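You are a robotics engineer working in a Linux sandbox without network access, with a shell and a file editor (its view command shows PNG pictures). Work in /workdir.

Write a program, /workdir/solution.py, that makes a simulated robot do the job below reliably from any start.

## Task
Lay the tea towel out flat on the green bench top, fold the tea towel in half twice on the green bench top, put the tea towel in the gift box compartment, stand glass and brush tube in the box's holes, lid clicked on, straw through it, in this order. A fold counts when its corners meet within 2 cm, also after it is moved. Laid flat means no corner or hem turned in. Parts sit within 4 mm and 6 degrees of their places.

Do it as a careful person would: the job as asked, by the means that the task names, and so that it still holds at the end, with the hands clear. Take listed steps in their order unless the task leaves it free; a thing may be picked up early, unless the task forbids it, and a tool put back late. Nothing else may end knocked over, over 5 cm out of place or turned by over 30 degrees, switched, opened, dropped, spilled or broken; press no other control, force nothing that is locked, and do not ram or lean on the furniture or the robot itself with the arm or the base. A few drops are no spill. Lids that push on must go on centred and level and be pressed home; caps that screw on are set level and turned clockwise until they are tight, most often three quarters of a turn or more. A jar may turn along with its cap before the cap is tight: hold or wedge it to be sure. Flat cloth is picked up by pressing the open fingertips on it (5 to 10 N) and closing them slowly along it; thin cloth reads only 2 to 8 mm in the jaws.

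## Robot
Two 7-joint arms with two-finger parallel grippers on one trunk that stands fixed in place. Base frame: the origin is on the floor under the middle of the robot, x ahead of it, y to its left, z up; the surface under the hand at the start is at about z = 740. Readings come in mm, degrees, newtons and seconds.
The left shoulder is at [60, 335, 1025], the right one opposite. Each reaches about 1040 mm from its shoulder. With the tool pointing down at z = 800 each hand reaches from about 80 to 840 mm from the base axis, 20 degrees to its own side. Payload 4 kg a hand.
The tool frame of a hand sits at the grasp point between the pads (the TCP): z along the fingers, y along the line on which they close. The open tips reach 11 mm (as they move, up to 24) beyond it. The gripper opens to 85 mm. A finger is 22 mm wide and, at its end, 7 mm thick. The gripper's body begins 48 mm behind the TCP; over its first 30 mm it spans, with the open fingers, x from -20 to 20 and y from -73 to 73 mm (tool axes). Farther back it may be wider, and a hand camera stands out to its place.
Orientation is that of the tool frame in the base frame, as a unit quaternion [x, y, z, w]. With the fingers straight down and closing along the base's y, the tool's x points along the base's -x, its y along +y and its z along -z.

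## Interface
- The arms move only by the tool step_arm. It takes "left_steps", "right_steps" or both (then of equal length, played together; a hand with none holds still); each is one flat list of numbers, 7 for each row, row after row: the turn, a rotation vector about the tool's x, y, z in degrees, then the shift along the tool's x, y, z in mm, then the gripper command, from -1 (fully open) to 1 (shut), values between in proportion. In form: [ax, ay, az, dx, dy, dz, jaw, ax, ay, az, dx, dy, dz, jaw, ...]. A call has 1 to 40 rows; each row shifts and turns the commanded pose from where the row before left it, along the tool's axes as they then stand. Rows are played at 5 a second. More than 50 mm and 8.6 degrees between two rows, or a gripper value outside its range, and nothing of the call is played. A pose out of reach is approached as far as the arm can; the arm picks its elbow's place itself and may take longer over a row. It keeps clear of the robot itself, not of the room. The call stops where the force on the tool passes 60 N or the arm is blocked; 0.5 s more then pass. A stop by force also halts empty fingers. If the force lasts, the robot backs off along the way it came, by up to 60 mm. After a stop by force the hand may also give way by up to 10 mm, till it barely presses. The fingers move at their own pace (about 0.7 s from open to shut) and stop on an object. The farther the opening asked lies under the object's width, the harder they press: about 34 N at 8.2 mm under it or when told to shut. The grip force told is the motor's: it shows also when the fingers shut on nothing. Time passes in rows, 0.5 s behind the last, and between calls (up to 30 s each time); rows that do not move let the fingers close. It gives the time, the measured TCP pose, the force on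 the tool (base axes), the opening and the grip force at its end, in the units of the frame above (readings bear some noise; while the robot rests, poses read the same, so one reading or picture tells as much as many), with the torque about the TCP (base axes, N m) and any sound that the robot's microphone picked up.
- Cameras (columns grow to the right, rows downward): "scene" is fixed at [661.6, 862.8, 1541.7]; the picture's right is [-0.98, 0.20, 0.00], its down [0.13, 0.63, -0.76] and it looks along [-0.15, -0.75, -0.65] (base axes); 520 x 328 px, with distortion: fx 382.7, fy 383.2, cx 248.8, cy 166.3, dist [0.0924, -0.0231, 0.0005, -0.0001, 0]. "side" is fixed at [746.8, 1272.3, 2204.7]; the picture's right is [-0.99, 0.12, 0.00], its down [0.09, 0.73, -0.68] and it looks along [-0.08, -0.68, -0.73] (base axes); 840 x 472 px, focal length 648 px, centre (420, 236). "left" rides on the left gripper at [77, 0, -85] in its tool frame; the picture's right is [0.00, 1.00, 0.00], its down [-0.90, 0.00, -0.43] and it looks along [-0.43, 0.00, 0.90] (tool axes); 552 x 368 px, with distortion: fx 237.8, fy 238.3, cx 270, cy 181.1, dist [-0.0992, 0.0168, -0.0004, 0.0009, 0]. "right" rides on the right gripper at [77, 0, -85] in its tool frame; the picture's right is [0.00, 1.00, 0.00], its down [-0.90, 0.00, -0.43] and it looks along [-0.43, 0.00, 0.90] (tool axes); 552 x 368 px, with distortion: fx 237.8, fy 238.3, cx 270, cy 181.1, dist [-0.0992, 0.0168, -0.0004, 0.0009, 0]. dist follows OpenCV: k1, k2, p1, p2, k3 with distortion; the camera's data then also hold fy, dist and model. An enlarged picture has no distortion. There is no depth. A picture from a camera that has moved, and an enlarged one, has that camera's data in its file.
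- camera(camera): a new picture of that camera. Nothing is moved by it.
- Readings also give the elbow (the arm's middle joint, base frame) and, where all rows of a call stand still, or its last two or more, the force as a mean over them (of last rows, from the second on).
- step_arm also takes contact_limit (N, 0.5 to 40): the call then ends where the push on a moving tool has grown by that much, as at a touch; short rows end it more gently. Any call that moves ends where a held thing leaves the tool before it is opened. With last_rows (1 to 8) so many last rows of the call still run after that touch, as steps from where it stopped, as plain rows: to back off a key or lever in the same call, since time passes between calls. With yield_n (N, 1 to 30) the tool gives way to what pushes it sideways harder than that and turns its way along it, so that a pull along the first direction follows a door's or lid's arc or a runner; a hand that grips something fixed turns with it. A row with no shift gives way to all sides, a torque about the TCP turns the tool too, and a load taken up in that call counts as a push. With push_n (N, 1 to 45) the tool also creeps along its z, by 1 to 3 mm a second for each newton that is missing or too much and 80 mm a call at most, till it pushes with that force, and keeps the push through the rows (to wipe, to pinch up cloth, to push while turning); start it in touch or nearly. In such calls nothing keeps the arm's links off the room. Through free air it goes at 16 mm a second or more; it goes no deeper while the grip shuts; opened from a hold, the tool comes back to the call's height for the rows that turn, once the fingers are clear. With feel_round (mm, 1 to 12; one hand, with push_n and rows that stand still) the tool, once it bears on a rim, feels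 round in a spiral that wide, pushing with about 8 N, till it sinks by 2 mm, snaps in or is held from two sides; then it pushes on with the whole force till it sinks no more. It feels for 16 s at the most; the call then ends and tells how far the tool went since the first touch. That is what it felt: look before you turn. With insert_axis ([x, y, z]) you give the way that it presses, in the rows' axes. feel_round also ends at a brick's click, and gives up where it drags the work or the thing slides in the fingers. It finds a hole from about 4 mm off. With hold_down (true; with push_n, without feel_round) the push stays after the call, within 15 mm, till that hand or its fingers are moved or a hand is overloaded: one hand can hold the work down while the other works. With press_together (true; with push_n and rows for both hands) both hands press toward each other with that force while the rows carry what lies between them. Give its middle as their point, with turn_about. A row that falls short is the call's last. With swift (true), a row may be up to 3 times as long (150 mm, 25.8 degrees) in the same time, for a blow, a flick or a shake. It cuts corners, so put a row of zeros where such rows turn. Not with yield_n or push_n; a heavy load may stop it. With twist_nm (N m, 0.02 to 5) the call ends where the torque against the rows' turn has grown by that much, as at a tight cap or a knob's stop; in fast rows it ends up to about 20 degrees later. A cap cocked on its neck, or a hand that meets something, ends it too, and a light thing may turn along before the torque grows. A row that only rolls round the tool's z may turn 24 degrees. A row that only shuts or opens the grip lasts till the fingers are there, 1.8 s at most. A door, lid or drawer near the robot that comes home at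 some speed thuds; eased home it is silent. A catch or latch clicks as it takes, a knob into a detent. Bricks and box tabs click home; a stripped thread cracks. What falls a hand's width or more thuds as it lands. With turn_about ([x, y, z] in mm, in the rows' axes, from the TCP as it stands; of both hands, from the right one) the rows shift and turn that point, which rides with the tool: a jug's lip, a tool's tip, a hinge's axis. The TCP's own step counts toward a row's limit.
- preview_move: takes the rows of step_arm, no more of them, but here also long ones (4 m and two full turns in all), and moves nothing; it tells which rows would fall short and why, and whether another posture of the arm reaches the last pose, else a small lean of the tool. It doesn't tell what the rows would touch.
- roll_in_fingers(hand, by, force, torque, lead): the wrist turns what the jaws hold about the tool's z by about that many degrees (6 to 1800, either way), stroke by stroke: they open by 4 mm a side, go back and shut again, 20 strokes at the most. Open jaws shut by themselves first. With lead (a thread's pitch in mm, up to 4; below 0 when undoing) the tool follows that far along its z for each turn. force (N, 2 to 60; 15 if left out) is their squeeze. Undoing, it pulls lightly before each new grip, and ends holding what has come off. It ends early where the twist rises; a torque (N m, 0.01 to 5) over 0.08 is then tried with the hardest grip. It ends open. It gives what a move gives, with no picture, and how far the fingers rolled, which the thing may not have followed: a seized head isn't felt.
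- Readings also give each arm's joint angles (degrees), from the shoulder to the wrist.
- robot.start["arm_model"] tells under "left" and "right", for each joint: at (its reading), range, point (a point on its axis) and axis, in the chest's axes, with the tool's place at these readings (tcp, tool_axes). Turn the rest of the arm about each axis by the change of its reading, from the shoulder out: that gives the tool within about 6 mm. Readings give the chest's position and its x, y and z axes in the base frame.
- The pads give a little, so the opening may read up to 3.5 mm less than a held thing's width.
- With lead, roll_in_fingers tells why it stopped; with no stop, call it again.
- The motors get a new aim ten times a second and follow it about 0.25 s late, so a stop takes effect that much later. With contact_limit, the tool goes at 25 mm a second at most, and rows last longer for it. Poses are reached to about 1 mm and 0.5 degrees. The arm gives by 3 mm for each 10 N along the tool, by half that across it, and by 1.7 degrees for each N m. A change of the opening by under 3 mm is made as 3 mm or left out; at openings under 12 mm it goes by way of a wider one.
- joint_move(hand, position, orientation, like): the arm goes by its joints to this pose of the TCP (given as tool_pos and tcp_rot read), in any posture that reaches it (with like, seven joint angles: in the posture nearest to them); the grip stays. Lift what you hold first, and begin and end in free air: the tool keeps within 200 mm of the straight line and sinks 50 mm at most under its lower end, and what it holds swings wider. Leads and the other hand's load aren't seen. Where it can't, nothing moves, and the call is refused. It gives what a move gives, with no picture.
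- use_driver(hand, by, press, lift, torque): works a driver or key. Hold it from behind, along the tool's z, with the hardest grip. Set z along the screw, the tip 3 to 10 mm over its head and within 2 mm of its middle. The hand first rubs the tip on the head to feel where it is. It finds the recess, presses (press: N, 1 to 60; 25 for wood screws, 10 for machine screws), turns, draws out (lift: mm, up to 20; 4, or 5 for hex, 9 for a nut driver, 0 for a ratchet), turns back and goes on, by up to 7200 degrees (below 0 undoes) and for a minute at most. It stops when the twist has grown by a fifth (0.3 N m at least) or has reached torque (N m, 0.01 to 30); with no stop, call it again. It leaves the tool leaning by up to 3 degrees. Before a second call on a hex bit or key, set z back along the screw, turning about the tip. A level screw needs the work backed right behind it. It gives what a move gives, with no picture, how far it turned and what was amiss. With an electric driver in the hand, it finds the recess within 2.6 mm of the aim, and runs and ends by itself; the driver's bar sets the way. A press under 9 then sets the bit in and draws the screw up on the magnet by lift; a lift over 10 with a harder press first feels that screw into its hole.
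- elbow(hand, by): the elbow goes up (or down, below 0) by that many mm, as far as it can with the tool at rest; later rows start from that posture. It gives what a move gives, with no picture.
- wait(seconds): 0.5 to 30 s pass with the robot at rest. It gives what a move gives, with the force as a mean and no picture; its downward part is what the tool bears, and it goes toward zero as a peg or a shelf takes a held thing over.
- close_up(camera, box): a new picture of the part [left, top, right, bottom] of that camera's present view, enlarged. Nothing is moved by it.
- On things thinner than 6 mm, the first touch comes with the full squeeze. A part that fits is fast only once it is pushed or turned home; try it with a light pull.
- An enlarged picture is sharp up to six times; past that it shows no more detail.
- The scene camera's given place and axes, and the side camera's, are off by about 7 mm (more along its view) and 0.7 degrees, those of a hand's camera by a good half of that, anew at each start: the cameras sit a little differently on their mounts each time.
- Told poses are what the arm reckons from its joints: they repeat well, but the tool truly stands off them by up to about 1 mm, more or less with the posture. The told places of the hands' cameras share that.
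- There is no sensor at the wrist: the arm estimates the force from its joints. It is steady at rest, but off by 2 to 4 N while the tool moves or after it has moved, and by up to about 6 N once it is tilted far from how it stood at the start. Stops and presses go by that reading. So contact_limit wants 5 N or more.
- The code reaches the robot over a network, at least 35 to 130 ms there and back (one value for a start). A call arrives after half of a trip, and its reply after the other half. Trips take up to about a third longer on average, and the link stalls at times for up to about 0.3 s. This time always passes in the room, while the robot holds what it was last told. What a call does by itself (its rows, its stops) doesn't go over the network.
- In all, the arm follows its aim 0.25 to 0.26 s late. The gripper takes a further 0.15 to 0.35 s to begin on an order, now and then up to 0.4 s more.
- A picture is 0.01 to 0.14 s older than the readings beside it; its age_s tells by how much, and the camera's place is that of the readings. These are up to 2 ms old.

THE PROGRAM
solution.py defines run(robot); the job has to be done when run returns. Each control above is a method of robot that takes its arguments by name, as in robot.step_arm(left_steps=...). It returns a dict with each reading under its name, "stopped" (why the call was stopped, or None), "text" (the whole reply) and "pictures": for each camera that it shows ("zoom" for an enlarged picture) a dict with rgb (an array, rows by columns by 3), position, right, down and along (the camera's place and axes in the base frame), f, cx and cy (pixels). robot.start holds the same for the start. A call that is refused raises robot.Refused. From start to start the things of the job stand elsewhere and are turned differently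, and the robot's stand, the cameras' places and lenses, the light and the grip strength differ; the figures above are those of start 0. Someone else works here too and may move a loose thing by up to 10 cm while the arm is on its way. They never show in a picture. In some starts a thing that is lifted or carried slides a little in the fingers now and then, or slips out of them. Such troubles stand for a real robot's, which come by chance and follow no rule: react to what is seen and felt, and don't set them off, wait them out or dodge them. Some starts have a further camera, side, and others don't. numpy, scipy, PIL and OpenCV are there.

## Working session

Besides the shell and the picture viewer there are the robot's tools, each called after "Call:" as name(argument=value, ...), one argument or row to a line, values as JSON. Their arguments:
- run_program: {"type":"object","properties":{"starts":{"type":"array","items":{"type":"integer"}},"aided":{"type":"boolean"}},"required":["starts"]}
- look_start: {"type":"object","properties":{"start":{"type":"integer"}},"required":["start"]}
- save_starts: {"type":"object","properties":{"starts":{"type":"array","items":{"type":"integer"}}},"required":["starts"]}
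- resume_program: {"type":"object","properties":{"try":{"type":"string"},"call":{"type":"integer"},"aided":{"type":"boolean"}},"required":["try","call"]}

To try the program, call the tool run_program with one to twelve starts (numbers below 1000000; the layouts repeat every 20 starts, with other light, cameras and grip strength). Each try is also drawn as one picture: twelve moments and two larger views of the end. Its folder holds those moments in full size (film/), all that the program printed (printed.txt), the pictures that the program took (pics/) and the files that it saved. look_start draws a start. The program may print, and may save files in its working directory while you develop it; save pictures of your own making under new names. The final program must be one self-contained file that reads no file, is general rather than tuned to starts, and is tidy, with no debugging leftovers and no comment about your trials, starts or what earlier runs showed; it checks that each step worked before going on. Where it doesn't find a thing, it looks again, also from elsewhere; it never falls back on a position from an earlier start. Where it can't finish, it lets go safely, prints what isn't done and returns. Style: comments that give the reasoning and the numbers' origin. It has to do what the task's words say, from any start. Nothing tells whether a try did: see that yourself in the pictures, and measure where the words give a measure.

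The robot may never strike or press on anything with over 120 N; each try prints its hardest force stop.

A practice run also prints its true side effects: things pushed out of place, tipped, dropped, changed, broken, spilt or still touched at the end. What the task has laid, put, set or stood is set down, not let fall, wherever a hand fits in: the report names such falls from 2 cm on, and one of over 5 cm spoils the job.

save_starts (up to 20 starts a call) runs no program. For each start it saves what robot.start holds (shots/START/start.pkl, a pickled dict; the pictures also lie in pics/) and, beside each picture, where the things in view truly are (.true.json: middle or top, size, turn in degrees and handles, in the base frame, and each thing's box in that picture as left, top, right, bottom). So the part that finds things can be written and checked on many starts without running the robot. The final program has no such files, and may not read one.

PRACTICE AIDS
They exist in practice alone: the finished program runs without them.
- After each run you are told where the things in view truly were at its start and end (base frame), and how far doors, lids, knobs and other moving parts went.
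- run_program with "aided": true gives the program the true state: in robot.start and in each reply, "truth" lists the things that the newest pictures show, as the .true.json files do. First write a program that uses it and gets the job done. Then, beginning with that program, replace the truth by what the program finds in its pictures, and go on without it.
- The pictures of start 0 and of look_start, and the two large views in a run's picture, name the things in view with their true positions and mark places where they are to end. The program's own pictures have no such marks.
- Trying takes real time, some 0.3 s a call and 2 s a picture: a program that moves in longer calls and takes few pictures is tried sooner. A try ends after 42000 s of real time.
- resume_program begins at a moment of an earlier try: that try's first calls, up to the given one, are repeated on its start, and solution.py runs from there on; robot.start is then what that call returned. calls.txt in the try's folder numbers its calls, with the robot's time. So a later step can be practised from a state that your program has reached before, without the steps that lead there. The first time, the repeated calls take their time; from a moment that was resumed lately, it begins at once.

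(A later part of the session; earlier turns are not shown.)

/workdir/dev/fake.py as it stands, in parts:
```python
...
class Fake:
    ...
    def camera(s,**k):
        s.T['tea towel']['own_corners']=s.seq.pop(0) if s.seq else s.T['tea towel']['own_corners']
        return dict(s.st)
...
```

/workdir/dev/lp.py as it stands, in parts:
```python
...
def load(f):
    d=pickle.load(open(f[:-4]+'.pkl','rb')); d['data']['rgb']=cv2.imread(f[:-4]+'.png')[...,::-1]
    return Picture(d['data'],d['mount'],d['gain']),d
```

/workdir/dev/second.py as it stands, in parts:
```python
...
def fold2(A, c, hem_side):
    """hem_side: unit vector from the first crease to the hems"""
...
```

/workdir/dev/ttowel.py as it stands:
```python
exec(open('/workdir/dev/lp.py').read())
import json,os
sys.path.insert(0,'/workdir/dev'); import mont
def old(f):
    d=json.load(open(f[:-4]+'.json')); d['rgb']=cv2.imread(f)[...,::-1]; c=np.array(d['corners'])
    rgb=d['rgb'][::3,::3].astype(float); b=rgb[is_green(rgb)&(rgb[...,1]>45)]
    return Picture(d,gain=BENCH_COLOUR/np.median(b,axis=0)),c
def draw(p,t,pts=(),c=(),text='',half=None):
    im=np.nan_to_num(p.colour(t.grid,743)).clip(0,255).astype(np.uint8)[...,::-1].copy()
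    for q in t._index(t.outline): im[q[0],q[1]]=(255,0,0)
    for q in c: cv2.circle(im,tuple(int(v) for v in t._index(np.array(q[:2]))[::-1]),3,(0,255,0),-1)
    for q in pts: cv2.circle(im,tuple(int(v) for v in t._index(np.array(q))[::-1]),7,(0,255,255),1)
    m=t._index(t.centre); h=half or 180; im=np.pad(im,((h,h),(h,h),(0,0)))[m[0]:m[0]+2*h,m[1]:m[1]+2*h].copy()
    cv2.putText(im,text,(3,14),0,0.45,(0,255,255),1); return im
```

```bash
cd /workdir; cat f022/g_cloth.py | sed -n '/^def clamp/,/^def lead/p'; ls runs | tail -40; ls runs/023_start1; cat runs/023_start1/log.txt | cut -c1-260 | head -70
```

```text
def clamp(arms, at, way):
    """Takes cloth that stands out over the bench's edge by its faces, which unlike a pinch leaves its layers
    as they lie. The lower finger comes up in front of the edge to at and the upper one shuts down on it."""
    aim = lambda back, rise, opening=70., tilt=57: pad_aim(np.array([*(at - back * way), BENCH + rise]),
                                                           270 + heading(way), tilt * way, opening)
    hover(arms, {'left': aim(54, 70, tilt=30)})
    arms.move(left=[aim(59, -10), aim(54, -42)], keep=True)
    arms.move(left=aim(0, -42), speed=14, keep=True)
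    arms.move(left=[aim(0, -2, opening) for opening in np.linspace(70, 0, 7)] + [aim(0, rise, 0) for rise in (0, 2, 4)],
              speed=11, keep=True)
    log('  CLAMP', arms.opening('left'), arms.force('left'), [int(q) for q in arms.state['left_joint angles']])  #DBG
    if not holds(arms, 'left'):
        raise Failed("the towel could not be taken at the bench's edge")


def lead(arms, aims, speed, rest=0, **other):
019_start4
019_start8
019_start9
020_start1
020_start11
020_start19
021_start111
021_start119
021_start122
021_start133
022_start200
022_start201
022_start202
022_start204
022_start206
022_start208
022_start209
022_start210
022_start214
022_start215
022_start217
022_start219
023_start0
023_start1
023_start10
023_start11
023_start13
023_start15
023_start2
023_start3
023_start4
023_start6
023_start8
023_start9
024_start0
024_start11
024_start15
024_start2
024_start4
024_start6
calls.txt
film
film.png
log.txt
pics
printed.txt
s01_survey.pkl
s01_survey.png
s02_insert.pkl
s02_insert.png
s03_survey.pkl
s03_survey.png
s04_calib.pkl
s04_calib.png
s05_calib.pkl
s05_calib.png
s06_calib.pkl
s06_calib.png
s07_calib.pkl
s07_calib.png
s08_calib.pkl
s08_calib.png
s09_calib.pkl
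s09_calib.png
s10_edge.pkl
s10_edge.png
s11_state.pkl
s11_state.png
s12_tail.pkl
s12_tail.png
s13_diag.pkl
s13_diag.png
s14_state.pkl
s14_state.png
s15_state.pkl
s15_state.png
s16_state.pkl
s16_state.png
s17_fold1.pkl
s17_fold1.png
s18_end.pkl
s18_end.png
s19_end.pkl
s19_end.png
s20_end.pkl
s20_end.png
s21_far.pkl
s21_far.png
s22_f2over.pkl
s22_f2over.png
s23_fold2.pkl
s23_fold2.png
s24_survey.pkl
s24_survey.png
s25_insert.pkl
s25_insert.png
s26_survey.pkl
s26_survey.png
s27_end.pkl
s27_end.png
s28_end.pkl
s28_end.png
s29_end.pkl
s29_end.png
s30_hang.pkl
s30_hang.png
s31_box.pkl
s31_box.png
s32_survey.pkl
s32_survey.png
s33_insert.pkl
s33_insert.png
s34_survey.pkl
s34_survey.png
s35_down.pkl
s35_down.png
s36_over.pkl
s36_over.png
s37_place.pkl
s37_place.png
s38_hand.pkl
s38_hand.png
s39_hand.pkl
s39_hand.png
s40_down.pkl
s40_down.png
s41_down.pkl
s41_down.png
s42_over.pkl
s42_over.png
s43_place.pkl
s43_place.png
s44_hand.pkl
s44_hand.png
s45_hand.pkl
s45_hand.png
s46_down.pkl
s46_down.png
s47_down.pkl
s47_down.png
s48_over.pkl
s48_over.png
s49_place.pkl
s49_place.png
s50_hand.pkl
s50_hand.png
s51_hand.pkl
s51_hand.png
s52_down.pkl
s52_down.png
s53_down.pkl
s53_down.png
s54_down.pkl
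s54_down.png
s55_over.pkl
s55_over.png
s56_place.pkl
s56_place.png
s57_hand.pkl
s57_hand.png
s58_hand.pkl
s58_hand.png
s59_straw.pkl
s59_straw.png
solution.py
survey box [626.7, -19.6] -0.2 tray [316.7, -51.8] -90.8 true [[624.0, -17.0, 0.0], [313.0, -49.0, -91.0]]
calib left [0.93, -0.28, 0.33, 0.39, 0.39, 0.04] 9 worst 0.3 [[1.5, 0.4], [0.8, -0.2], [0.3, 0.4]]
calib right [-0.1, -1.6, -0.91, -0.38, 0.36, 0.06] 9 worst 0.3 [[1.2, -0.3], [-0.0, -0.5], [-0.3, -0.2]]
{'tries': 3, 'flap': 26, 'force': False}
edge 226.0 y0 190
LOOK 11 state t 42.5 real 139 ['whole', 0.24, [422.0, 419.0], 43, 299, 177]
     true [[540, 507, 751], [529, 403, 754], [305, 335, 741], [460, 445, 791]] open 0.23 top 795.0 sides [104, 234, 196, 108] diag 291 88
STATE 0.2 patches [0, 432, 130, 130] sides [97, 292, 0, 288] skew -3
  PINCH left OK [526.2, 490.9] yaw 222 W 58 lean [0.1, 0.1] F 6.9 w 2.2
LOOK 12 tail t 62.0 real 343 ['', 0.23, [494.0, 496.0], 29, 270, 164]
     true [[723, 763, 792], [606, 580, 741], [415, 360, 752], [553, 502, 741]] open 0.41 top 802.0 sides [223, 291, 198, 315] diag 508 94
LONG 493 [413.0, 361.5]
  PINCH right OK [427.8, 388.8] yaw -119 W 58 lean [8.3, 14.7] F 5.9 w 2.9
LOOK 13 diag t 82.1 real 655 ['whole', 0.62, [415.0, 451.0], 92, 493, 244]
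     true [[299, 694, 741], [531, 523, 751], [324, 184, 774], [524, 351, 746]] open 0.62 top 774.0 sides [288, 397, 262, 410] diag 511 172
THIRD [535.0, 527.5] 384 [-4.0, -4.5]
  PINCH left OK [505.0, 518.8] yaw 236 W 52 lean [-1.7, 1.3] F 10.9 w 3.2
LOOK 14 state t 105.4 real 1012 ['whole', 0.99, [434.0, 414.0], 89, 441, 301]
     true [[290, 632, 741], [579, 609, 756], [574, 202, 762], [294, 198, 741]] open 0.96 top 762.0 sides [290, 407, 280, 434] diag 515 500
STATE 1.0 patches [308, 517, 537, 418] sides [286, 433, 295, 426] skew 19
  PINCH right OK [315.2, 223.2] yaw -89 W 52 lean [1.9, 0.3] F 5.6 w 2.9
  PINCH left OK [311.2, 608.7] yaw 271 W 52 lean [2.0, 0.1] F 8.9 w 3.2
LOOK 15 state t 129.6 real 1263 ['whole', 1.01, [427.0, 407.0], 92, 443, 296]
     true [[276, 609, 741], [560, 620, 755], [580, 192, 741], [290, 192, 742]] open 0.98 top 755.0 sides [284, 428, 290, 417] diag 516 506
STATE 1.0 patches [465, 423, 301, 461] sides [289, 418, 288, 438] skew 1
  slide [[[536.0, 246.0, -129.0], [590.0, 246.0, -129.0]], [[529.0, 560.0, 180.0], [584.0, 560.0, 180.0]]] F [np.float64(4.9), np.float64(9.1)] [[-2.3, -1.2, 4.7], [-2.3, 0.3, 6.2]]
LOOK 16 state t 142.0 real 1328 ['whole', 1.03, [480.0, 407.0], 92, 443, 300]
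     true [[326, 615, 741], [615, 620, 755], [633, 192, 742], [339, 192, 741]] open 1.0 top 755.0 sides [289, 428, 294, 423] diag 522 509
STATE 1.0 patches [490, 499, 384, 463] sides [294, 423, 295, 436] skew 3
  PINCH right OK [486.8, 213.5] yaw -89 W 46 lean [-0.4, 0.1] F 7.2 w 3.2
  PINCH left OK [475.4, 599.3] yaw 271 W 46 lean [0.2, 0.1] F 9.6 w 3.2
LOOK 17 fold1 t 163.2 real 1492 ['whole', 0.52, [488.0, 409.0], 90, 447, 154]
     true [[554, 629, 745], [553, 619, 756], [558, 189, 748], [554, 197, 745]] open 0.51 top 756.0 sides [14, 430, 9, 432] diag 440 422
FOLD1 [446, 149, 435, 146] [[-4.0, 8.0, -3.0], [-1.0, -10.0, 11.0]]
  slide [[[488.0, 409.0, 180.0], [516.0, 620.0, 270.0]]] F [np.float64(4.2)] [[-0.1, -4.1, 5.4]]
LOOK 18 end t 175.9 real 1560 ['whole', 0.51, [519.0, 619.0], 174, 440, 156]
     true [[312, 709, 745], [321, 707, 756], [740, 668, 748], [732, 664, 745]] open 0.51 top 756.0 sides [14, 420, 9, 422] diag 429 413
  end [[294.0, 566.0], [310.0, 709.0]] along -4.6
  slide [[[357.0, 633.0, 175.0], [301.0, 640.0, 180.0]]] F [np.float64(8.1)] [[2.8, -1.6, 6.0]]
LOOK 19 end t 187.2 real 1613 ['whole', 0.52, [468.0, 631.0], 177, 448, 153]
     true [[252, 713, 745], [261, 711, 756], [690, 689, 748], [683, 685, 745]] open 0.52 top 756.0 sides [14, 429, 8, 431] diag 438 422
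  end [[243.0, 570.0], [250.0, 714.0]] along -2.2
  slide [[[302.0, 639.0, 178.0], [257.0, 640.0, 180.0]]] F [np.float64(6.7)] [[3.1, -1.1, 5.3]]
LOOK 20 end t 198.6 real 1667 ['whole', 0.52, [427.0, 637.0], 179, 446, 153]
     true [[207, 710, 735], [214, 708, 755], [645, 706, 748], [638, 702, 745]] open 0.51 top 755.0 sides [21, 431, 8, 431] diag 438 424
  end [[210.0, 570.0], [208.0, 712.0]] along 0.0
  CLAMP 2.9 [2.6, -1.9, 0.1] [-143, 73, -45, 123, -18, 20, 43]
  far [456.0, 714.5] 456.0 goal [430.0, 652.5] [[328, 711, 862], [337, 706, 849], [453, 714, 749], [446, 710, 746]]
     over 46 [429.8, 652.7, 754.9] [[445, 714, 761], [438, 711, 744], [453, 714, 743], [446, 710, 741]] [-30, 76, -7, 39, 26, 107, -66]
LOOK 23 fold2 t 226.6 real 1854 ['whole', 0.26, [344.0, 642.0], 1, 217, 152]
     true [[444, 716, 751], [440, 718, 743], [453, 715, 742], [446, 711, 741]] open 0.26 top 756.0 sides [9, 13, 8, 11] diag 12 9
FOLD2 ['max', 13, 'xy', 13, [[-2, 1, 11], [-6, 3, 3], [7, 0, 2], [0, -4, 1]]]
survey box [624.3, -15.6] -0.0 tray [313.5, -48.0] -90.7 true [[624.0, -17.0, 0.0], [313.0, -49.0, -91.0]]
  UNWIND left [-91.3, -50.8, -70.6, 60.7, -60.6, 97.0, 2.7]
  UNWOUND [-2.2, 14.8, -1.8, 79.3, 0.2, 86.0, 0.7]
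LOOK 27 end t 247.3 real 1910 ['whole', 0.25, [344.0, 642.0], 180, 216, 152]
     true [[444, 716, 751], [440, 718, 743], [453, 715, 742], [446, 711, 741]] open 0.26 top 756.0 sides [9, 13, 8, 11] diag 12 9
  end [[239.0, 568.0], [236.0, 714.0]] along 0.0
  slide [[[312.0, 641.0, 180.0], [273.0, 640.0, 180.0]]] F [np.float64(1.5)] [[0.7, -1.7, 2.2]]
LOOK 28 end t 258.9 real 1972 ['whole', 0.26, [319.0, 647.0], 7, 218, 154]
     true [[404, 734, 751], [407, 733, 743], [420, 730, 742], [414, 725, 741]] open 0.27 top 755.0 sides [8, 13, 7, 16] diag 18 10
  end [[224.0, 559.0], [203.0, 704.0]] along 7.1
  slide [[[288.0, 641.0, 187.0], [273.0, 640.0, 180.0]]] F [np.float64(3.7)] [[2.6, -1.3, 4.0]]
LOOK 29 end t 269.5 real 2027 ['whole', 0.25, [308.0, 645.0], 1, 214, 153]
     true [[400, 722, 752], [403, 720, 743], [416, 716, 742], [409, 712, 741]] open 0.26 top 753.0 sides [9, 13, 8, 17] diag 19 10
  end [[205.0, 568.0], [202.0, 712.0]] along 0.5
STACK ['max', 20, 'xy', 17, [[-7, 4, 12], [-4, 2, 3], [9, -2, 2], [2, -6, 1]]]
  CLAMP 14.8 [1.6, -2.3, 0.3] [-116, 60, -6, 125, -69, 49, 94]
HANG ['max', 99, 'xy', 94, [[-6, -65, 45], [4, 11, 10], [-2, 25, 4], [4, 28, 25]]]
  laid -90.0 yaw 180.0 [-17, 73, -65, 76, 44, 50, -40] [0.1, -3.6, 2.7]
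```

```bash
cd /workdir; cat dev/lp.py dev/showl.py dev/showz.py dev/dryc.py; python -c "
import pickle,glob
p=sorted(glob.glob('runs/023_start1/s*fold2.pkl'))[0]
d=pickle.load(open(p,'rb')); print(d['truth']['tea towel'])
"
```

```text
import pickle,sys,glob
exec(''.join(open(f).read() for f in sorted(glob.glob('/workdir/f/[a-s]_*.py'))))
np.set_printoptions(suppress=True,precision=1,linewidth=200)
log=print
def load(f):
    d=pickle.load(open(f[:-4]+'.pkl','rb')); d['data']['rgb']=cv2.imread(f[:-4]+'.png')[...,::-1]
    return Picture(d['data'],d['mount'],d['gain']),d
exec(open('/workdir/dev/ttowel.py').read())
# usage: showl.py out cols files...  : top views with outline and true corners
ims=[]
for f in sys.argv[3:]:
    p,d=load(f); tr=d['truth'].get('tea towel'); c=np.array(tr['own_corners']) if tr else []
    cen=np.array([480.,540.])
    g=square(cen,330,1.5); im=np.nan_to_num(p.colour(g,743)).clip(0,255).astype(np.uint8)[...,::-1].copy()
    ix=lambda q:tuple(int(v) for v in np.round((g[0,0]-np.array(q[:2]))/1.5)[::-1])
    for q in c: cv2.circle(im,ix(q),4,(0,255,0),1)
    cv2.putText(im,f.split('start')[1][:-4],(3,14),0,0.45,(0,255,255),1); ims.append(im)
n=int(sys.argv[2]); ims+=[np.zeros_like(ims[0])]*(-len(ims)%n)
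cv2.imwrite(sys.argv[1],np.vstack([np.hstack(ims[i:i+n]) for i in range(0,len(ims),n)]))
exec(open('/workdir/dev/ttowel.py').read())
# usage: showz.py out cols half step files...  : top views centred on the true towel
ims=[]; half=float(sys.argv[3]); st=float(sys.argv[4])
for f in sys.argv[5:]:
    p,d=load(f); tr=d['truth'].get('tea towel'); c=np.array(tr['own_corners']) if tr else []
    cen=np.array((tr.get('centre') or tr.get('top'))[:2],float) if tr else np.array([400.,640])
    if os.environ.get('CORNER'): cen=c[np.argsort(-c[:,0])[:int(os.environ['CORNER'])],:2].mean(0)
    g=square(cen,half,st); im=np.nan_to_num(p.colour(g,float(os.environ.get('Z',746)))).clip(0,255).astype(np.uint8)[...,::-1].copy()
    ix=lambda q:tuple(int(v) for v in np.round((g[0,0]-np.array(q[:2]))/st)[::-1])
    for i,q in enumerate(c):
        u=ix(p.place(p.pixel(q[:2],q[2]),float(os.environ.get('Z',746)))); cv2.circle(im,u,3,[(0,255,0),(255,0,0),(0,255,255),(255,0,255)][i],1)
    cv2.putText(im,f.split('start')[1][:-4],(3,14),0,0.45,(0,255,255),1); ims.append(im)
n=int(sys.argv[2]); ims+=[np.zeros_like(ims[0])]*(-len(ims)%n)
cv2.imwrite(sys.argv[1],np.vstack([np.hstack(ims[i:i+n]) for i in range(0,len(ims),n)]))
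"""dry run of the cloth steps: scripted towel shapes, IK reach check"""
import os,sys; os.makedirs('/tmp/dry',exist_ok=True); os.chdir('/tmp/dry')
exec(open('/workdir/dev/lp.py').read())
sys.path.insert(0,'/workdir/dev'); import fake
L=int(sys.argv[1]); R=fake.Fake(L); T=R.T; XE=T['green bench top']['top'][0]-405
if len(sys.argv)>2: log=lambda *a:None
K=np.array(T['gift box compartment']['top'][:2]); ax=unit(K-T['gift box']['centre'][:2]); ins=K-145*ax
box=Box(ins,ins,ax,ins,K,corners_of(ins+109*ax,ax,300,290)); tc=np.array(T['narrow parts tray']['centre'][:2]); tray=Tray(tc,-Y,corners_of(tc,-Y,280,95))
survey=lambda a,e:(a.move(left=view_aim(LOOKOUTS[0],1280,165),right=PARKED),(box,tray))[1]
cnt={}
def shape(tag):
    n=cnt[tag]=cnt.get(tag,0)+1; y=work.y0+217 if tag!='edge' else 0
    if tag=='edge': return (900,900),0,10,10
    if tag=='state': return ((XE+180,450),30,250,120) if n==1 else ((XE+200,y),92,435,290)
    if tag=='tail':
        t=arms.tip('left')[:2]; return t-240*toward(55),55,480,70
    if tag=='diag': return (XE+140,y),90,400,150
    if tag=='fold1': return (XE+250,y),91,435,141
    if tag=='end': return ([XE+290,XE+237,XE+194,XE+122,XE+82][n-1],640),2,435 if n<4 else 217,141
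    if tag in('far','f2over','hang'): return (XE+80,640),1,300,141
    if tag=='fold2': return (XE+122,640),1,217,141
    return K,heading(left_of(ax)),217,141
def close_up(camera,box):
    p,Rr=R.p[camera]; c,s=toward(25.5); A=Rr.apply([[0,1,0],[-c,0,-s],[-s,0,c]]); k=552/(box[2]-box[0])
    d=dict(position=p+Rr.apply(CAMERA),right=A[0],down=A[1],along=A[2],f=238*k,cx=(270-box[0])*k,cy=(181-box[1])*k)
    H=int((box[3]-box[1])*k); P=Picture(d).place(np.stack(np.meshgrid(np.arange(552)+.5,np.arange(H)+.5),-1),742)
    m,a,l,w=shape(CFG.get('tag')); u,v=np.abs((P-m)@toward(a)),np.abs((P-m)@toward(a+90))
    im=np.where((P[...,0]>XE)[...,None],BENCH_COLOUR,[50,52,55]); on=(u<l/2)&(v<w/2); im[on]=200
    im[on&((abs(l/2-u-30)<3)|(abs(w/2-v-23)<4))]=[150,55,55]; d['rgb']=im.astype(np.uint8)
    return dict(pictures={'zoom':d})
R.close_up=close_up; R.camera=lambda camera:close_up(camera,[0,0,552,368]); R.st['stopped']=None; R.st['text']=''
CFG.update(flap=26)
arms=Arms(R); eyes=Eyes(arms); survey(arms,eyes); work=TowelWork(arms,eyes,box,tray)
c=work.lay_flat(); work.smooth(c); work.lay_again(c[1],c[2],-1); work.lay_again(c[0],c[3],1)
work.fold_again(work.fold_once(c)); work.put_in_box(); print('-- out'); work.lay_down(); work.take_out_of_box()
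for h in HANDS:
    print('-- slip',h); take(arms,lambda m:{'right':hem_pinch(c[0],Y,-X,-90,0),'left':hem_pinch(c[3],-Y,-X,270,0)}); Line(arms).go([[XE-30,work.y0+217,217,90,380,0]],38); R.st[('left' if h=='right' else 'right')+'_gripper_width']=0; arms.state=dict(R.st); work.lay_down()
print('done',R.st['time_s'])
{'name': 'tea towel', 'centre': [345.0, 645.0, 744.0], 'corners': [[232.0, 713.0, 743.0], [236.0, 566.0, 745.0], [451.0, 567.0, 741.0], [453.0, 715.0, 742.0]], 'top_z': 756.0, 'own_corners': [[444.0, 716.0, 751.0], [440.0, 718.0, 743.0], [453.0, 715.0, 742.0], [446.0, 711.0, 741.0]], 'lies_open': 0.26}
```

```bash
cd /workdir; cat > solution.py <<'E'
import time
def run(robot):
    t=time.time()
    for i in range(4): robot.wait(seconds=1); robot.camera(camera='left')
    open('log.txt','a').write(f'{t} {time.time()}\n')
E
```

```text
(no output)
```

Call:
run_program(
  starts=[0],
  aided=true,
)

```text
start 0: the program ran to its end; ended at 7 s after 8 calls; force stops 0; side effects: none; picture: runs/025_start0/film.png
truly, at the start (base frame, mm): tea towel middle [381.0, 438.0, 765.0], its own corners [[478.0, 547.0, 762.0], [465.0, 467.0, 747.0], [316.0, 411.0, 777.0], [357.0, 493.0, 779.0]], 17% lying open; green bench top top [630.0, 230.0, 740.0], turned 90.0 degrees; gift box compartment top [529.0, -76.0, 744.0], turned -94.0 degrees; gift box middle [531.0, -40.0, 760.0], turned -94.0 degrees; gift glass middle [297.0, -28.0, 801.0], turned 91.0 degrees; short steel straw middle [298.0, -98.0, 822.0], turned 91.0 degrees; green brush tube middle [299.0, -154.0, 801.0], turned 91.0 degrees; dark gift lid middle [295.0, 54.0, 753.0], turned 91.0 degrees; narrow parts tray middle [297.0, -46.0, 754.0], turned -89.0 degrees
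truly, at the end (base frame, mm): tea towel middle [381.0, 438.0, 765.0], its own corners [[478.0, 547.0, 762.0], [465.0, 467.0, 747.0], [316.0, 411.0, 777.0], [357.0, 493.0, 779.0]], 17% lying open; green bench top top [630.0, 230.0, 740.0], turned 90.0 degrees; gift box compartment top [529.0, -76.0, 744.0], turned -94.0 degrees; gift box middle [531.0, -40.0, 760.0], turned -94.0 degrees; gift glass middle [297.0, -28.0, 801.0], turned 91.0 degrees; short steel straw middle [298.0, -98.0, 822.0], turned 91.0 degrees; green brush tube middle [299.0, -154.0, 801.0], turned 91.0 degrees; dark gift lid middle [295.0, 54.0, 753.0], turned 91.0 degrees; narrow parts tray middle [297.0, -46.0, 754.0], turned -89.0 degrees
```

Call:
run_program(
  starts=[1],
  aided=true,
)

```text
start 1: the program ran to its end; ended at 7 s after 8 calls; force stops 0; side effects: none; picture: runs/026_start1/film.png
truly, at the start (base frame, mm): tea towel middle [424.0, 399.0, 760.0], its own corners [[540.0, 507.0, 751.0], [529.0, 403.0, 754.0], [305.0, 335.0, 741.0], [460.0, 445.0, 791.0]], 23% lying open; green bench top top [630.0, 230.0, 740.0], turned 90.0 degrees; gift box compartment top [624.0, -17.0, 744.0], turned 0.0 degrees; gift box middle [588.0, -17.0, 760.0], turned 0.0 degrees; gift glass middle [314.0, -31.0, 801.0], turned 89.0 degrees; short steel straw middle [313.0, -101.0, 822.0], turned 89.0 degrees; green brush tube middle [312.0, -157.0, 801.0], turned 89.0 degrees; dark gift lid middle [314.0, 51.0, 753.0], turned 89.0 degrees; narrow parts tray middle [313.0, -49.0, 754.0], turned -91.0 degrees
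truly, at the end (base frame, mm): tea towel middle [424.0, 399.0, 760.0], its own corners [[540.0, 507.0, 751.0], [529.0, 403.0, 754.0], [305.0, 335.0, 741.0], [460.0, 445.0, 791.0]], 23% lying open; green bench top top [630.0, 230.0, 740.0], turned 90.0 degrees; gift box compartment top [624.0, -17.0, 744.0], turned 0.0 degrees; gift box middle [588.0, -17.0, 760.0], turned 0.0 degrees; gift glass middle [314.0, -31.0, 801.0], turned 89.0 degrees; short steel straw middle [313.0, -101.0, 822.0], turned 89.0 degrees; green brush tube middle [312.0, -157.0, 801.0], turned 89.0 degrees; dark gift lid middle [314.0, 51.0, 753.0], turned 89.0 degrees; narrow parts tray middle [313.0, -49.0, 754.0], turned -91.0 degrees
```

```bash
cd /workdir; tail runs/02[56]_start*/log.txt
```

```text
==> runs/025_start0/log.txt <==
1798499179.1976986 1798499203.2135735

==> runs/026_start1/log.txt <==
1798499262.9770331 1798499278.6583996
```

```bash
cd /workdir; cat /tmp/seq.py; for s in 0 1 2 3 4 6 8 9 10 11 13 15; do echo "== $s"; grep -B7 "^FOLD1" runs/023_start$s/log.txt | grep -E "true|FOLD1|STATE" | cut -c1-150; done
```

```text
import re,sys,glob,numpy as np,ast
for f in sys.argv[1:]:
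    L=open(f).read().split('\n'); print('==',f); pins=[]; prev=None
    for i,l in enumerate(L):
        if l.startswith('  PINCH') and 'OK' in l: pins.append(np.array(ast.literal_eval(re.search(r'\[[^\]]*\]',l).group(0))))
        if l.startswith('  slide'): pins.append('slide')
        if l.startswith('LOOK') and L[i+1].startswith('     true'):
            c=np.array(ast.literal_eval(re.search(r'\[\[.*\]\]',L[i+1]).group(0))); tag=l.split()[2]; op=float(re.search(r'open ([\d.]+)',L[i+1]).group(1))
            held=[]
            for p in pins:
                if isinstance(p,str): held.append('sl')
                elif prev is not None:
                    d=np.linalg.norm(prev[:,:2]-p,axis=1); held.append('%d(%d)'%(d.argmin(),d.min()))
            pins=[]; prev=c
            if tag in('state','diag','fold1') and (op>0.85 or tag!='state') : print(' ',tag,l.split()[1],'t',l.split()[4],'held',held,'z',(c[:,2]-741).tolist(),'open',op,'near',np.argsort(c[:,0])[:2].tolist(), L[i+2][6:45] if tag=='state' else '')
            if tag=='fold1': print('   ',L[i+2][26:]); break
== 0
     true [[290, 619, 741], [579, 612, 741], [581, 181, 741], [290, 191, 742]] open 1.0 top 751.0 sides [289, 431, 291, 428] diag 525 510
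STATE 1.0 patches [423, 477, 409, 353] sides [291, 429, 289, 430] skew 15
     true [[556, 629, 741], [556, 619, 743], [558, 189, 743], [555, 194, 742]] open 0.51 top 752.0 sides [10, 430, 5, 435] diag 440 425
FOLD1 [443, 147, 437, 146] [[-3.0, 5.0, -1.0], [0.0, -10.0, 2.0]]
== 1
     true [[326, 615, 741], [615, 620, 755], [633, 192, 742], [339, 192, 741]] open 1.0 top 755.0 sides [289, 428, 294, 423] diag 522 509
STATE 1.0 patches [490, 499, 384, 463] sides [294, 423, 295, 436] skew 3
     true [[554, 629, 745], [553, 619, 756], [558, 189, 748], [554, 197, 745]] open 0.51 top 756.0 sides [14, 430, 9, 432] diag 440 422
FOLD1 [446, 149, 435, 146] [[-4.0, 8.0, -3.0], [-1.0, -10.0, 11.0]]
== 2
     true [[339, 775, 741], [631, 758, 741], [615, 323, 741], [327, 346, 745]] open 1.0 top 754.0 sides [292, 435, 288, 429] diag 529 512
STATE 1.0 patches [488, 517, 553, 405] sides [291, 432, 294, 436] skew 15
     true [[557, 783, 742], [560, 768, 742], [548, 332, 743], [566, 349, 750]] open 0.52 top 762.0 sides [15, 436, 25, 434] diag 451 419
FOLD1 [442, 143, 448, 146] [[3.0, -15.0, 0.0], [18.0, 17.0, 7.0]]
== 3
     true [[338, 730, 741], [632, 711, 741], [617, 278, 741], [321, 299, 741]] open 1.0 top 748.0 sides [294, 433, 296, 431] diag 531 516
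STATE 1.0 patches [506, 540, 560, 420] sides [294, 430, 294, 432] skew 14
     true [[558, 734, 741], [558, 727, 743], [560, 293, 746], [559, 297, 744]] open 0.52 top 749.0 sides [7, 434, 4, 437] diag 441 430
FOLD1 [443, 149, 434, 146] [[-1.0, 4.0, -2.0], [0.0, -7.0, 2.0]]
== 4
     true [[609, 243, 742], [319, 283, 745], [358, 705, 750], [645, 676, 741]] open 0.99 top 754.0 sides [292, 423, 288, 434] diag 525 510
STATE 1.0 patches [537, 492, 416, 535] sides [293, 430, 291, 434] skew 17
     true [[607, 266, 747], [588, 290, 741], [605, 705, 743], [605, 700, 744]] open 0.52 top 750.0 sides [31, 415, 5, 434] diag 439 410
FOLD1 [443, 149, 435, 147] [[-19.0, 24.0, -6.0], [0.0, -5.0, 1.0]]
     true [[385, 706, 745], [670, 694, 759], [681, 270, 742], [390, 275, 741]] open 1.0 top 759.0 sides [285, 424, 291, 431] diag 526 504
STATE 1.0 patches [468, 546, 612, 400] sides [291, 433, 294, 432] skew 13
     true [[607, 712, 741], [594, 699, 761], [607, 278, 741], [567, 286, 751]] open 0.51 top 761.0 sides [27, 421, 42, 427] diag 434 414
FOLD1 [432, 146, 441, 147] [[-40.0, 8.0, 10.0], [-13.0, -13.0, 20.0]]
== 6
     true [[634, 727, 741], [340, 735, 741], [323, 309, 745], [610, 294, 749]] open 0.99 top 751.0 sides [294, 426, 287, 433] diag 521 517
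STATE 1.0 patches [555, 382, 452, 569] sides [291, 427, 294, 438] skew -1
     true [[557, 733, 742], [556, 730, 741], [549, 294, 741], [559, 299, 752]] open 0.51 top 758.0 sides [3, 436, 15, 434] diag 439 431
FOLD1 [441, 149, 438, 146] [[-1.0, -3.0, -1.0], [10.0, 5.0, 11.0]]
== 8
     true [[289, 670, 741], [580, 667, 742], [575, 233, 747], [288, 244, 742]] open 1.0 top 751.0 sides [291, 434, 287, 426] diag 522 513
STATE 1.0 patches [488, 454, 445, 452] sides [289, 427, 292, 439] skew 11
     true [[555, 682, 741], [557, 677, 744], [556, 242, 748], [555, 247, 742]] open 0.52 top 748.0 sides [6, 435, 7, 435] diag 440 430
FOLD1 [443, 147, 431, 147] [[-1.0, 5.0, -6.0], [2.0, -5.0, 3.0]]
== 9
     true [[356, 255, 741], [650, 266, 741], [633, 701, 741], [349, 682, 762]] open 1.0 top 762.0 sides [294, 435, 285, 427] diag 525 513
STATE 1.0 patches [472, 535, 447, 456] sides [294, 439, 288, 435] skew -1
     true [[558, 249, 741], [559, 251, 742], [557, 686, 741], [538, 666, 741]] open 0.5 top 761.0 sides [2, 435, 27, 417] diag 437 415
FOLD1 [438, 140, 437, 125] [[-19.0, -20.0, 0.0], [1.0, 2.0, 1.0]]
== 10
     true [[323, 620, 741], [605, 630, 741], [632, 200, 744], [337, 192, 741]] open 0.99 top 750.0 sides [282, 430, 295, 428] diag 521 513
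STATE 1.0 patches [508, 555, 434, 362] sides [297, 429, 280, 434] skew 9
     true [[552, 629, 742], [554, 623, 741], [558, 190, 748], [555, 195, 746]] open 0.51 top 751.0 sides [6, 433, 6, 434] diag 439 428
FOLD1 [443, 149, 432, 144] [[-3.0, 5.0, -2.0], [2.0, -6.0, -1.0]]
== 11
     true [[629, 278, 750], [341, 298, 741], [358, 722, 747], [636, 702, 760]] open 0.99 top 760.0 sides [288, 424, 279, 424] diag 520 500
STATE 1.0 patches [546, 463, 400, 479] sides [294, 426, 289, 436] skew 15
     true [[560, 293, 753], [559, 297, 748], [556, 731, 747], [547, 721, 760]] open 0.51 top 760.0 sides [6, 434, 18, 428] diag 438 424
FOLD1 [446, 147, 432, 146] [[-9.0, -10.0, 13.0], [-1.0, 4.0, -5.0]]
== 13
     true [[577, 295, 753], [291, 299, 741], [293, 729, 754], [582, 726, 741]] open 1.0 top 754.0 sides [286, 430, 289, 431] diag 518 516
STATE 1.0 patches [384, 420, 438, 461] sides [291, 436, 292, 435] skew 17
     true [[557, 287, 750], [557, 292, 746], [557, 724, 741], [558, 723, 742]] open 0.51 top 751.0 sides [6, 432, 1, 436] diag 437 431
FOLD1 [441, 147, 438, 149] [[0.0, 5.0, -4.0], [1.0, -1.0, 1.0]]
== 15
     true [[342, 734, 745], [634, 721, 743], [619, 288, 745], [328, 308, 741]] open 1.0 top 749.0 sides [292, 433, 291, 426] diag 525 514
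STATE 1.0 patches [497, 470, 450, 472] sides [293, 429, 292, 436] skew 14
     true [[558, 732, 741], [562, 728, 746], [546, 293, 749], [556, 303, 752]] open 0.51 top 761.0 sides [7, 435, 14, 429] diag 439 425
FOLD1 [434, 135, 446, 149] [[4.0, -4.0, 5.0], [10.0, 10.0, 3.0]]
```

View /workdir/start0/pics/000_side.png

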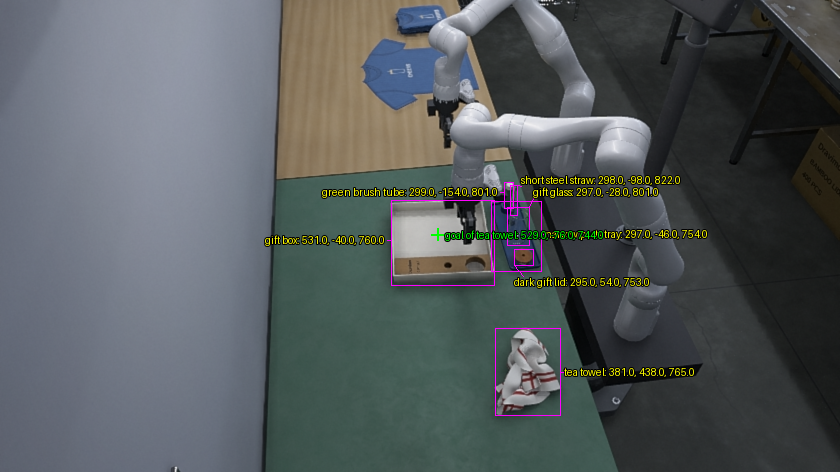

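```bash
cd /workdir; for d in runs/022_*; do if grep -q "^STACK" $d/log.txt; then echo "== $d"; grep -E "^(FOLD2|STACK|BOX|  carry|  CLAMP|  slide|FAILED|LOST)" $d/log.txt | sed -n '/^FOLD2/,$p' | cut -c1-190; fi; done; sed -n '/^def carry/,/^def /p' dev/second.py | head -70
```

```text
== runs/022_start215
FOLD2 [222, 155, 225, 147] ['max', 24, [[10, 2, 13], [9, -1, 11], [-8, -1, 7], [-11, 0, 1]]]
  slide [[[391.0, 638.0, 116.0], [390.0, 640.0, 264.0]]] F [np.float64(2.5)] [[0.0, -1.3, 0.8]]
STACK [208, 152, 226, 152] ['max', 22, [[-8, -6, 12], [-2, 12, 15], [4, -2, 6], [6, -3, 1]]]
  slide [[[369.0, 637.0, 129.0], [301.0, 652.0, 147.0]]] F [np.float64(3.9)] [[0.8, -1.3, 3.1]]
STACK [220, 148, 223, 151] ['max', 20, [[-8, 2, 8], [-6, 7, 7], [6, -3, 4], [8, -5, 1]]]
  carry grip [-85.9, -60.9] way -31.3 side -1 yaw 58.7 end [520.5, 188.8]
  CLAMP 4.1 [1.8, -1.0, 5.2] [24, -88, 117, 124, 41, 26, -12]
BOX [327, 315, 329, 317] ['max', 29, [[-11, 9, 8], [-10, 2, 8], [8, -4, 9], [13, -7, 11]]]
== runs/022_start217
FOLD2 [227, 150, 227, 147] ['max', 27, [[12, 1, 10], [13, -1, 8], [-10, 1, 4], [-14, -2, 3]]]
  slide [[[393.0, 636.0, 115.0], [390.0, 640.0, 265.0]]] F [np.float64(2.4)] [[-0.3, -0.1, 1.2]]
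STACK [225, 132, 229, 151] ['max', 27, [[-7, -7, 6], [-5, 16, 13], [3, -3, 4], [8, -5, 2]]]
  slide [[[373.0, 663.0, 125.0], [300.0, 652.0, 147.0]]] F [np.float64(4.8)] [[2.0, -0.9, 3.4]]
STACK [226, 134, 229, 149] ['max', 26, [[-4, -10, 3], [-12, 13, 6], [6, -2, 3], [10, -2, 1]]]
  carry grip [-89.5, -51.7] way -23.3 side -1 yaw 66.7 end [495.5, 2.9]
  CLAMP 4.1 [2.3, 1.0, 10.0] [25, -83, 124, 128, 27, 20, 2]
BOX [331, 286, 327, 315] ['max', 35, [[-9, 13, 5], [-16, -6, 5], [9, -3, 18], [17, -4, 17]]]
def carry(A, c, side, order, crease, T):
    wide = 141; p = c[:, :2].mean(0); q = crease - p; b0 = ang(q) + side * np.degrees(np.arctan2(wide * CFG['across'], 212)); th = CFG['diag']
    lg, sh = dirv(b0), -side * perp(dirv(b0)); g = p + 85 * lg + wide / 2 * sh; b1 = side * th
    Yc = 640 + side * (0 if th else CFG['off']); p1 = np.array([XE - CFG['over'], Yc]); g1 = p1 + turn(g - p, b1 - b0)
    slide(A, [[*g, 180 + b0], [*g1, 180 + b1]], 4, tag='pull2'); c = top(A, [XE + 100, 640], 1040, 'pulled2'); stack('PULLED2', c, 90 + b1, order)
    y = c[:, 1].mean() - side * (0 if th else CFG['off']); c = clamp(A, y, 'k2'); stack('CLAMPED2', c, 90, order)
    hold_at = turn(np.array([XE - 6, y]) - (p1 + turn(106 * lg + wide / 2 * sh, b1 - b0)), -b1)   # from the stack's middle, in its frame
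    K = T['gift box compartment']; C = np.array(K['top'][:2]); u = dirv(K['yaw'] + 90); u = u * np.sign(u @ (C - [60, 335]))
    end = C + 22 * u + turn(hold_at, ang(u)); u = turn(u, -b1); yaw = 270 + ang(u); free = (261 if th else 217) - CFG['over'] + 6
    H = lambda x, z, t: held([XE + x, y], z, t, [1, 0], 270); B = lambda s, z, t: held(end + s * u, z, t, u, yaw)
    go(A, arc(H, [(-6, 8, 57), (-10, 120, 35), (60, free + 90, 10)]), 40, right=aim('right', [400, -330, 1050], -135, w=85))
    go(A, [B(free + 45, free + 85, 10), B(free + 45, free + 10, 10)], 40, hold=3); now(A, 'c_hang', ('scene', 'left'))
    go(A, arc(B, [(free + 45, free + 10, 10), (free - 20, free + 5, 10), (free * .55, free * .55, 25), (25, 38, 40), (0, 18, 40)]), 22); look(A, 'c_laid', half=130)
    unclamp(A, 25)
    c = top(A, C, 1060, 'box'); stack('BOX', c, ang(u) + b1 + 90, order)
```

```bash
cd /workdir; cat > /tmp/mv.py <<'E'
import pickle,glob,re,numpy as np,os
for d in sorted(glob.glob('runs/02[0-4]_*')):
    fs=sorted(glob.glob(d+'/s*.pkl'),key=lambda f:int(re.search(r's(\d+)_',os.path.basename(f)).group(1)))
    last={}; out=[]
    for f in fs:
        p=pickle.load(open(f,'rb'))
        for n,t in p['truth'].items():
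            if n in('green bench top','gift box compartment'): continue
            c=np.array(t.get('centre') or t.get('top'))[:2]
            if n in last and np.linalg.norm(c-last[n][0])>8 and (n in('gift box','narrow parts tray') or p['t']<45): out.append((n,os.path.basename(f),last[n][1],p['t'],(c-last[n][0]).round().tolist()))
            last[n]=(c,p['t'])
    print(d,len(fs),out[:5])
E
python /tmp/mv.py
```

```text
runs/020_start1 36 [('gift glass', 's12_place.pkl', 28.7, 38.5, [118.0, -29.0]), ('gift glass', 's14_hand.pkl', 38.5, 41.0, [47.0, -53.0])]
runs/020_start11 27 [('gift glass', 's12_place.pkl', 25.3, 35.8, [378.0, 97.0]), ('gift glass', 's14_hand.pkl', 35.8, 38.2, [65.0, -37.0])]
runs/020_start19 49 [('gift glass', 's12_place.pkl', 25.8, 36.0, [107.0, 167.0]), ('gift glass', 's14_hand.pkl', 36.0, 38.9, [65.0, -22.0])]
runs/021_start111 38 [('gift glass', 's12_place.pkl', 29.4, 39.4, [377.0, 95.0]), ('gift glass', 's14_hand.pkl', 39.4, 41.1, [63.0, -35.0])]
runs/021_start119 19 [('gift glass', 's12_place.pkl', 26.6, 37.0, [158.0, 215.0]), ('gift glass', 's14_hand.pkl', 37.0, 39.4, [14.0, -70.0])]
runs/021_start122 34 [('gift glass', 's12_place.pkl', 25.1, 34.1, [287.0, -32.0]), ('gift glass', 's14_hand.pkl', 34.1, 35.5, [15.0, -72.0])]
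runs/021_start133 38 [('gift glass', 's12_place.pkl', 26.7, 35.9, [183.0, 227.0]), ('gift glass', 's14_hand.pkl', 35.9, 37.5, [15.0, -68.0])]
runs/022_start200 13 []
runs/022_start201 23 []
runs/022_start202 15 []
runs/022_start204 11 []
runs/022_start206 13 []
runs/022_start208 25 []
runs/022_start209 23 []
runs/022_start210 19 []
runs/022_start214 24 []
runs/022_start215 32 []
runs/022_start217 36 []
runs/022_start219 16 []
runs/023_start0 81 []
runs/023_start1 59 []
runs/023_start10 68 []
runs/023_start11 46 []
runs/023_start13 38 []
runs/023_start15 54 []
runs/023_start2 90 []
runs/023_start3 75 []
runs/023_start4 113 []
runs/023_start6 91 []
runs/023_start8 58 []
runs/023_start9 33 []
runs/024_start0 11 []
runs/024_start11 11 []
runs/024_start15 10 []
runs/024_start2 11 []
runs/024_start4 10 []
runs/024_start6 11 []
```

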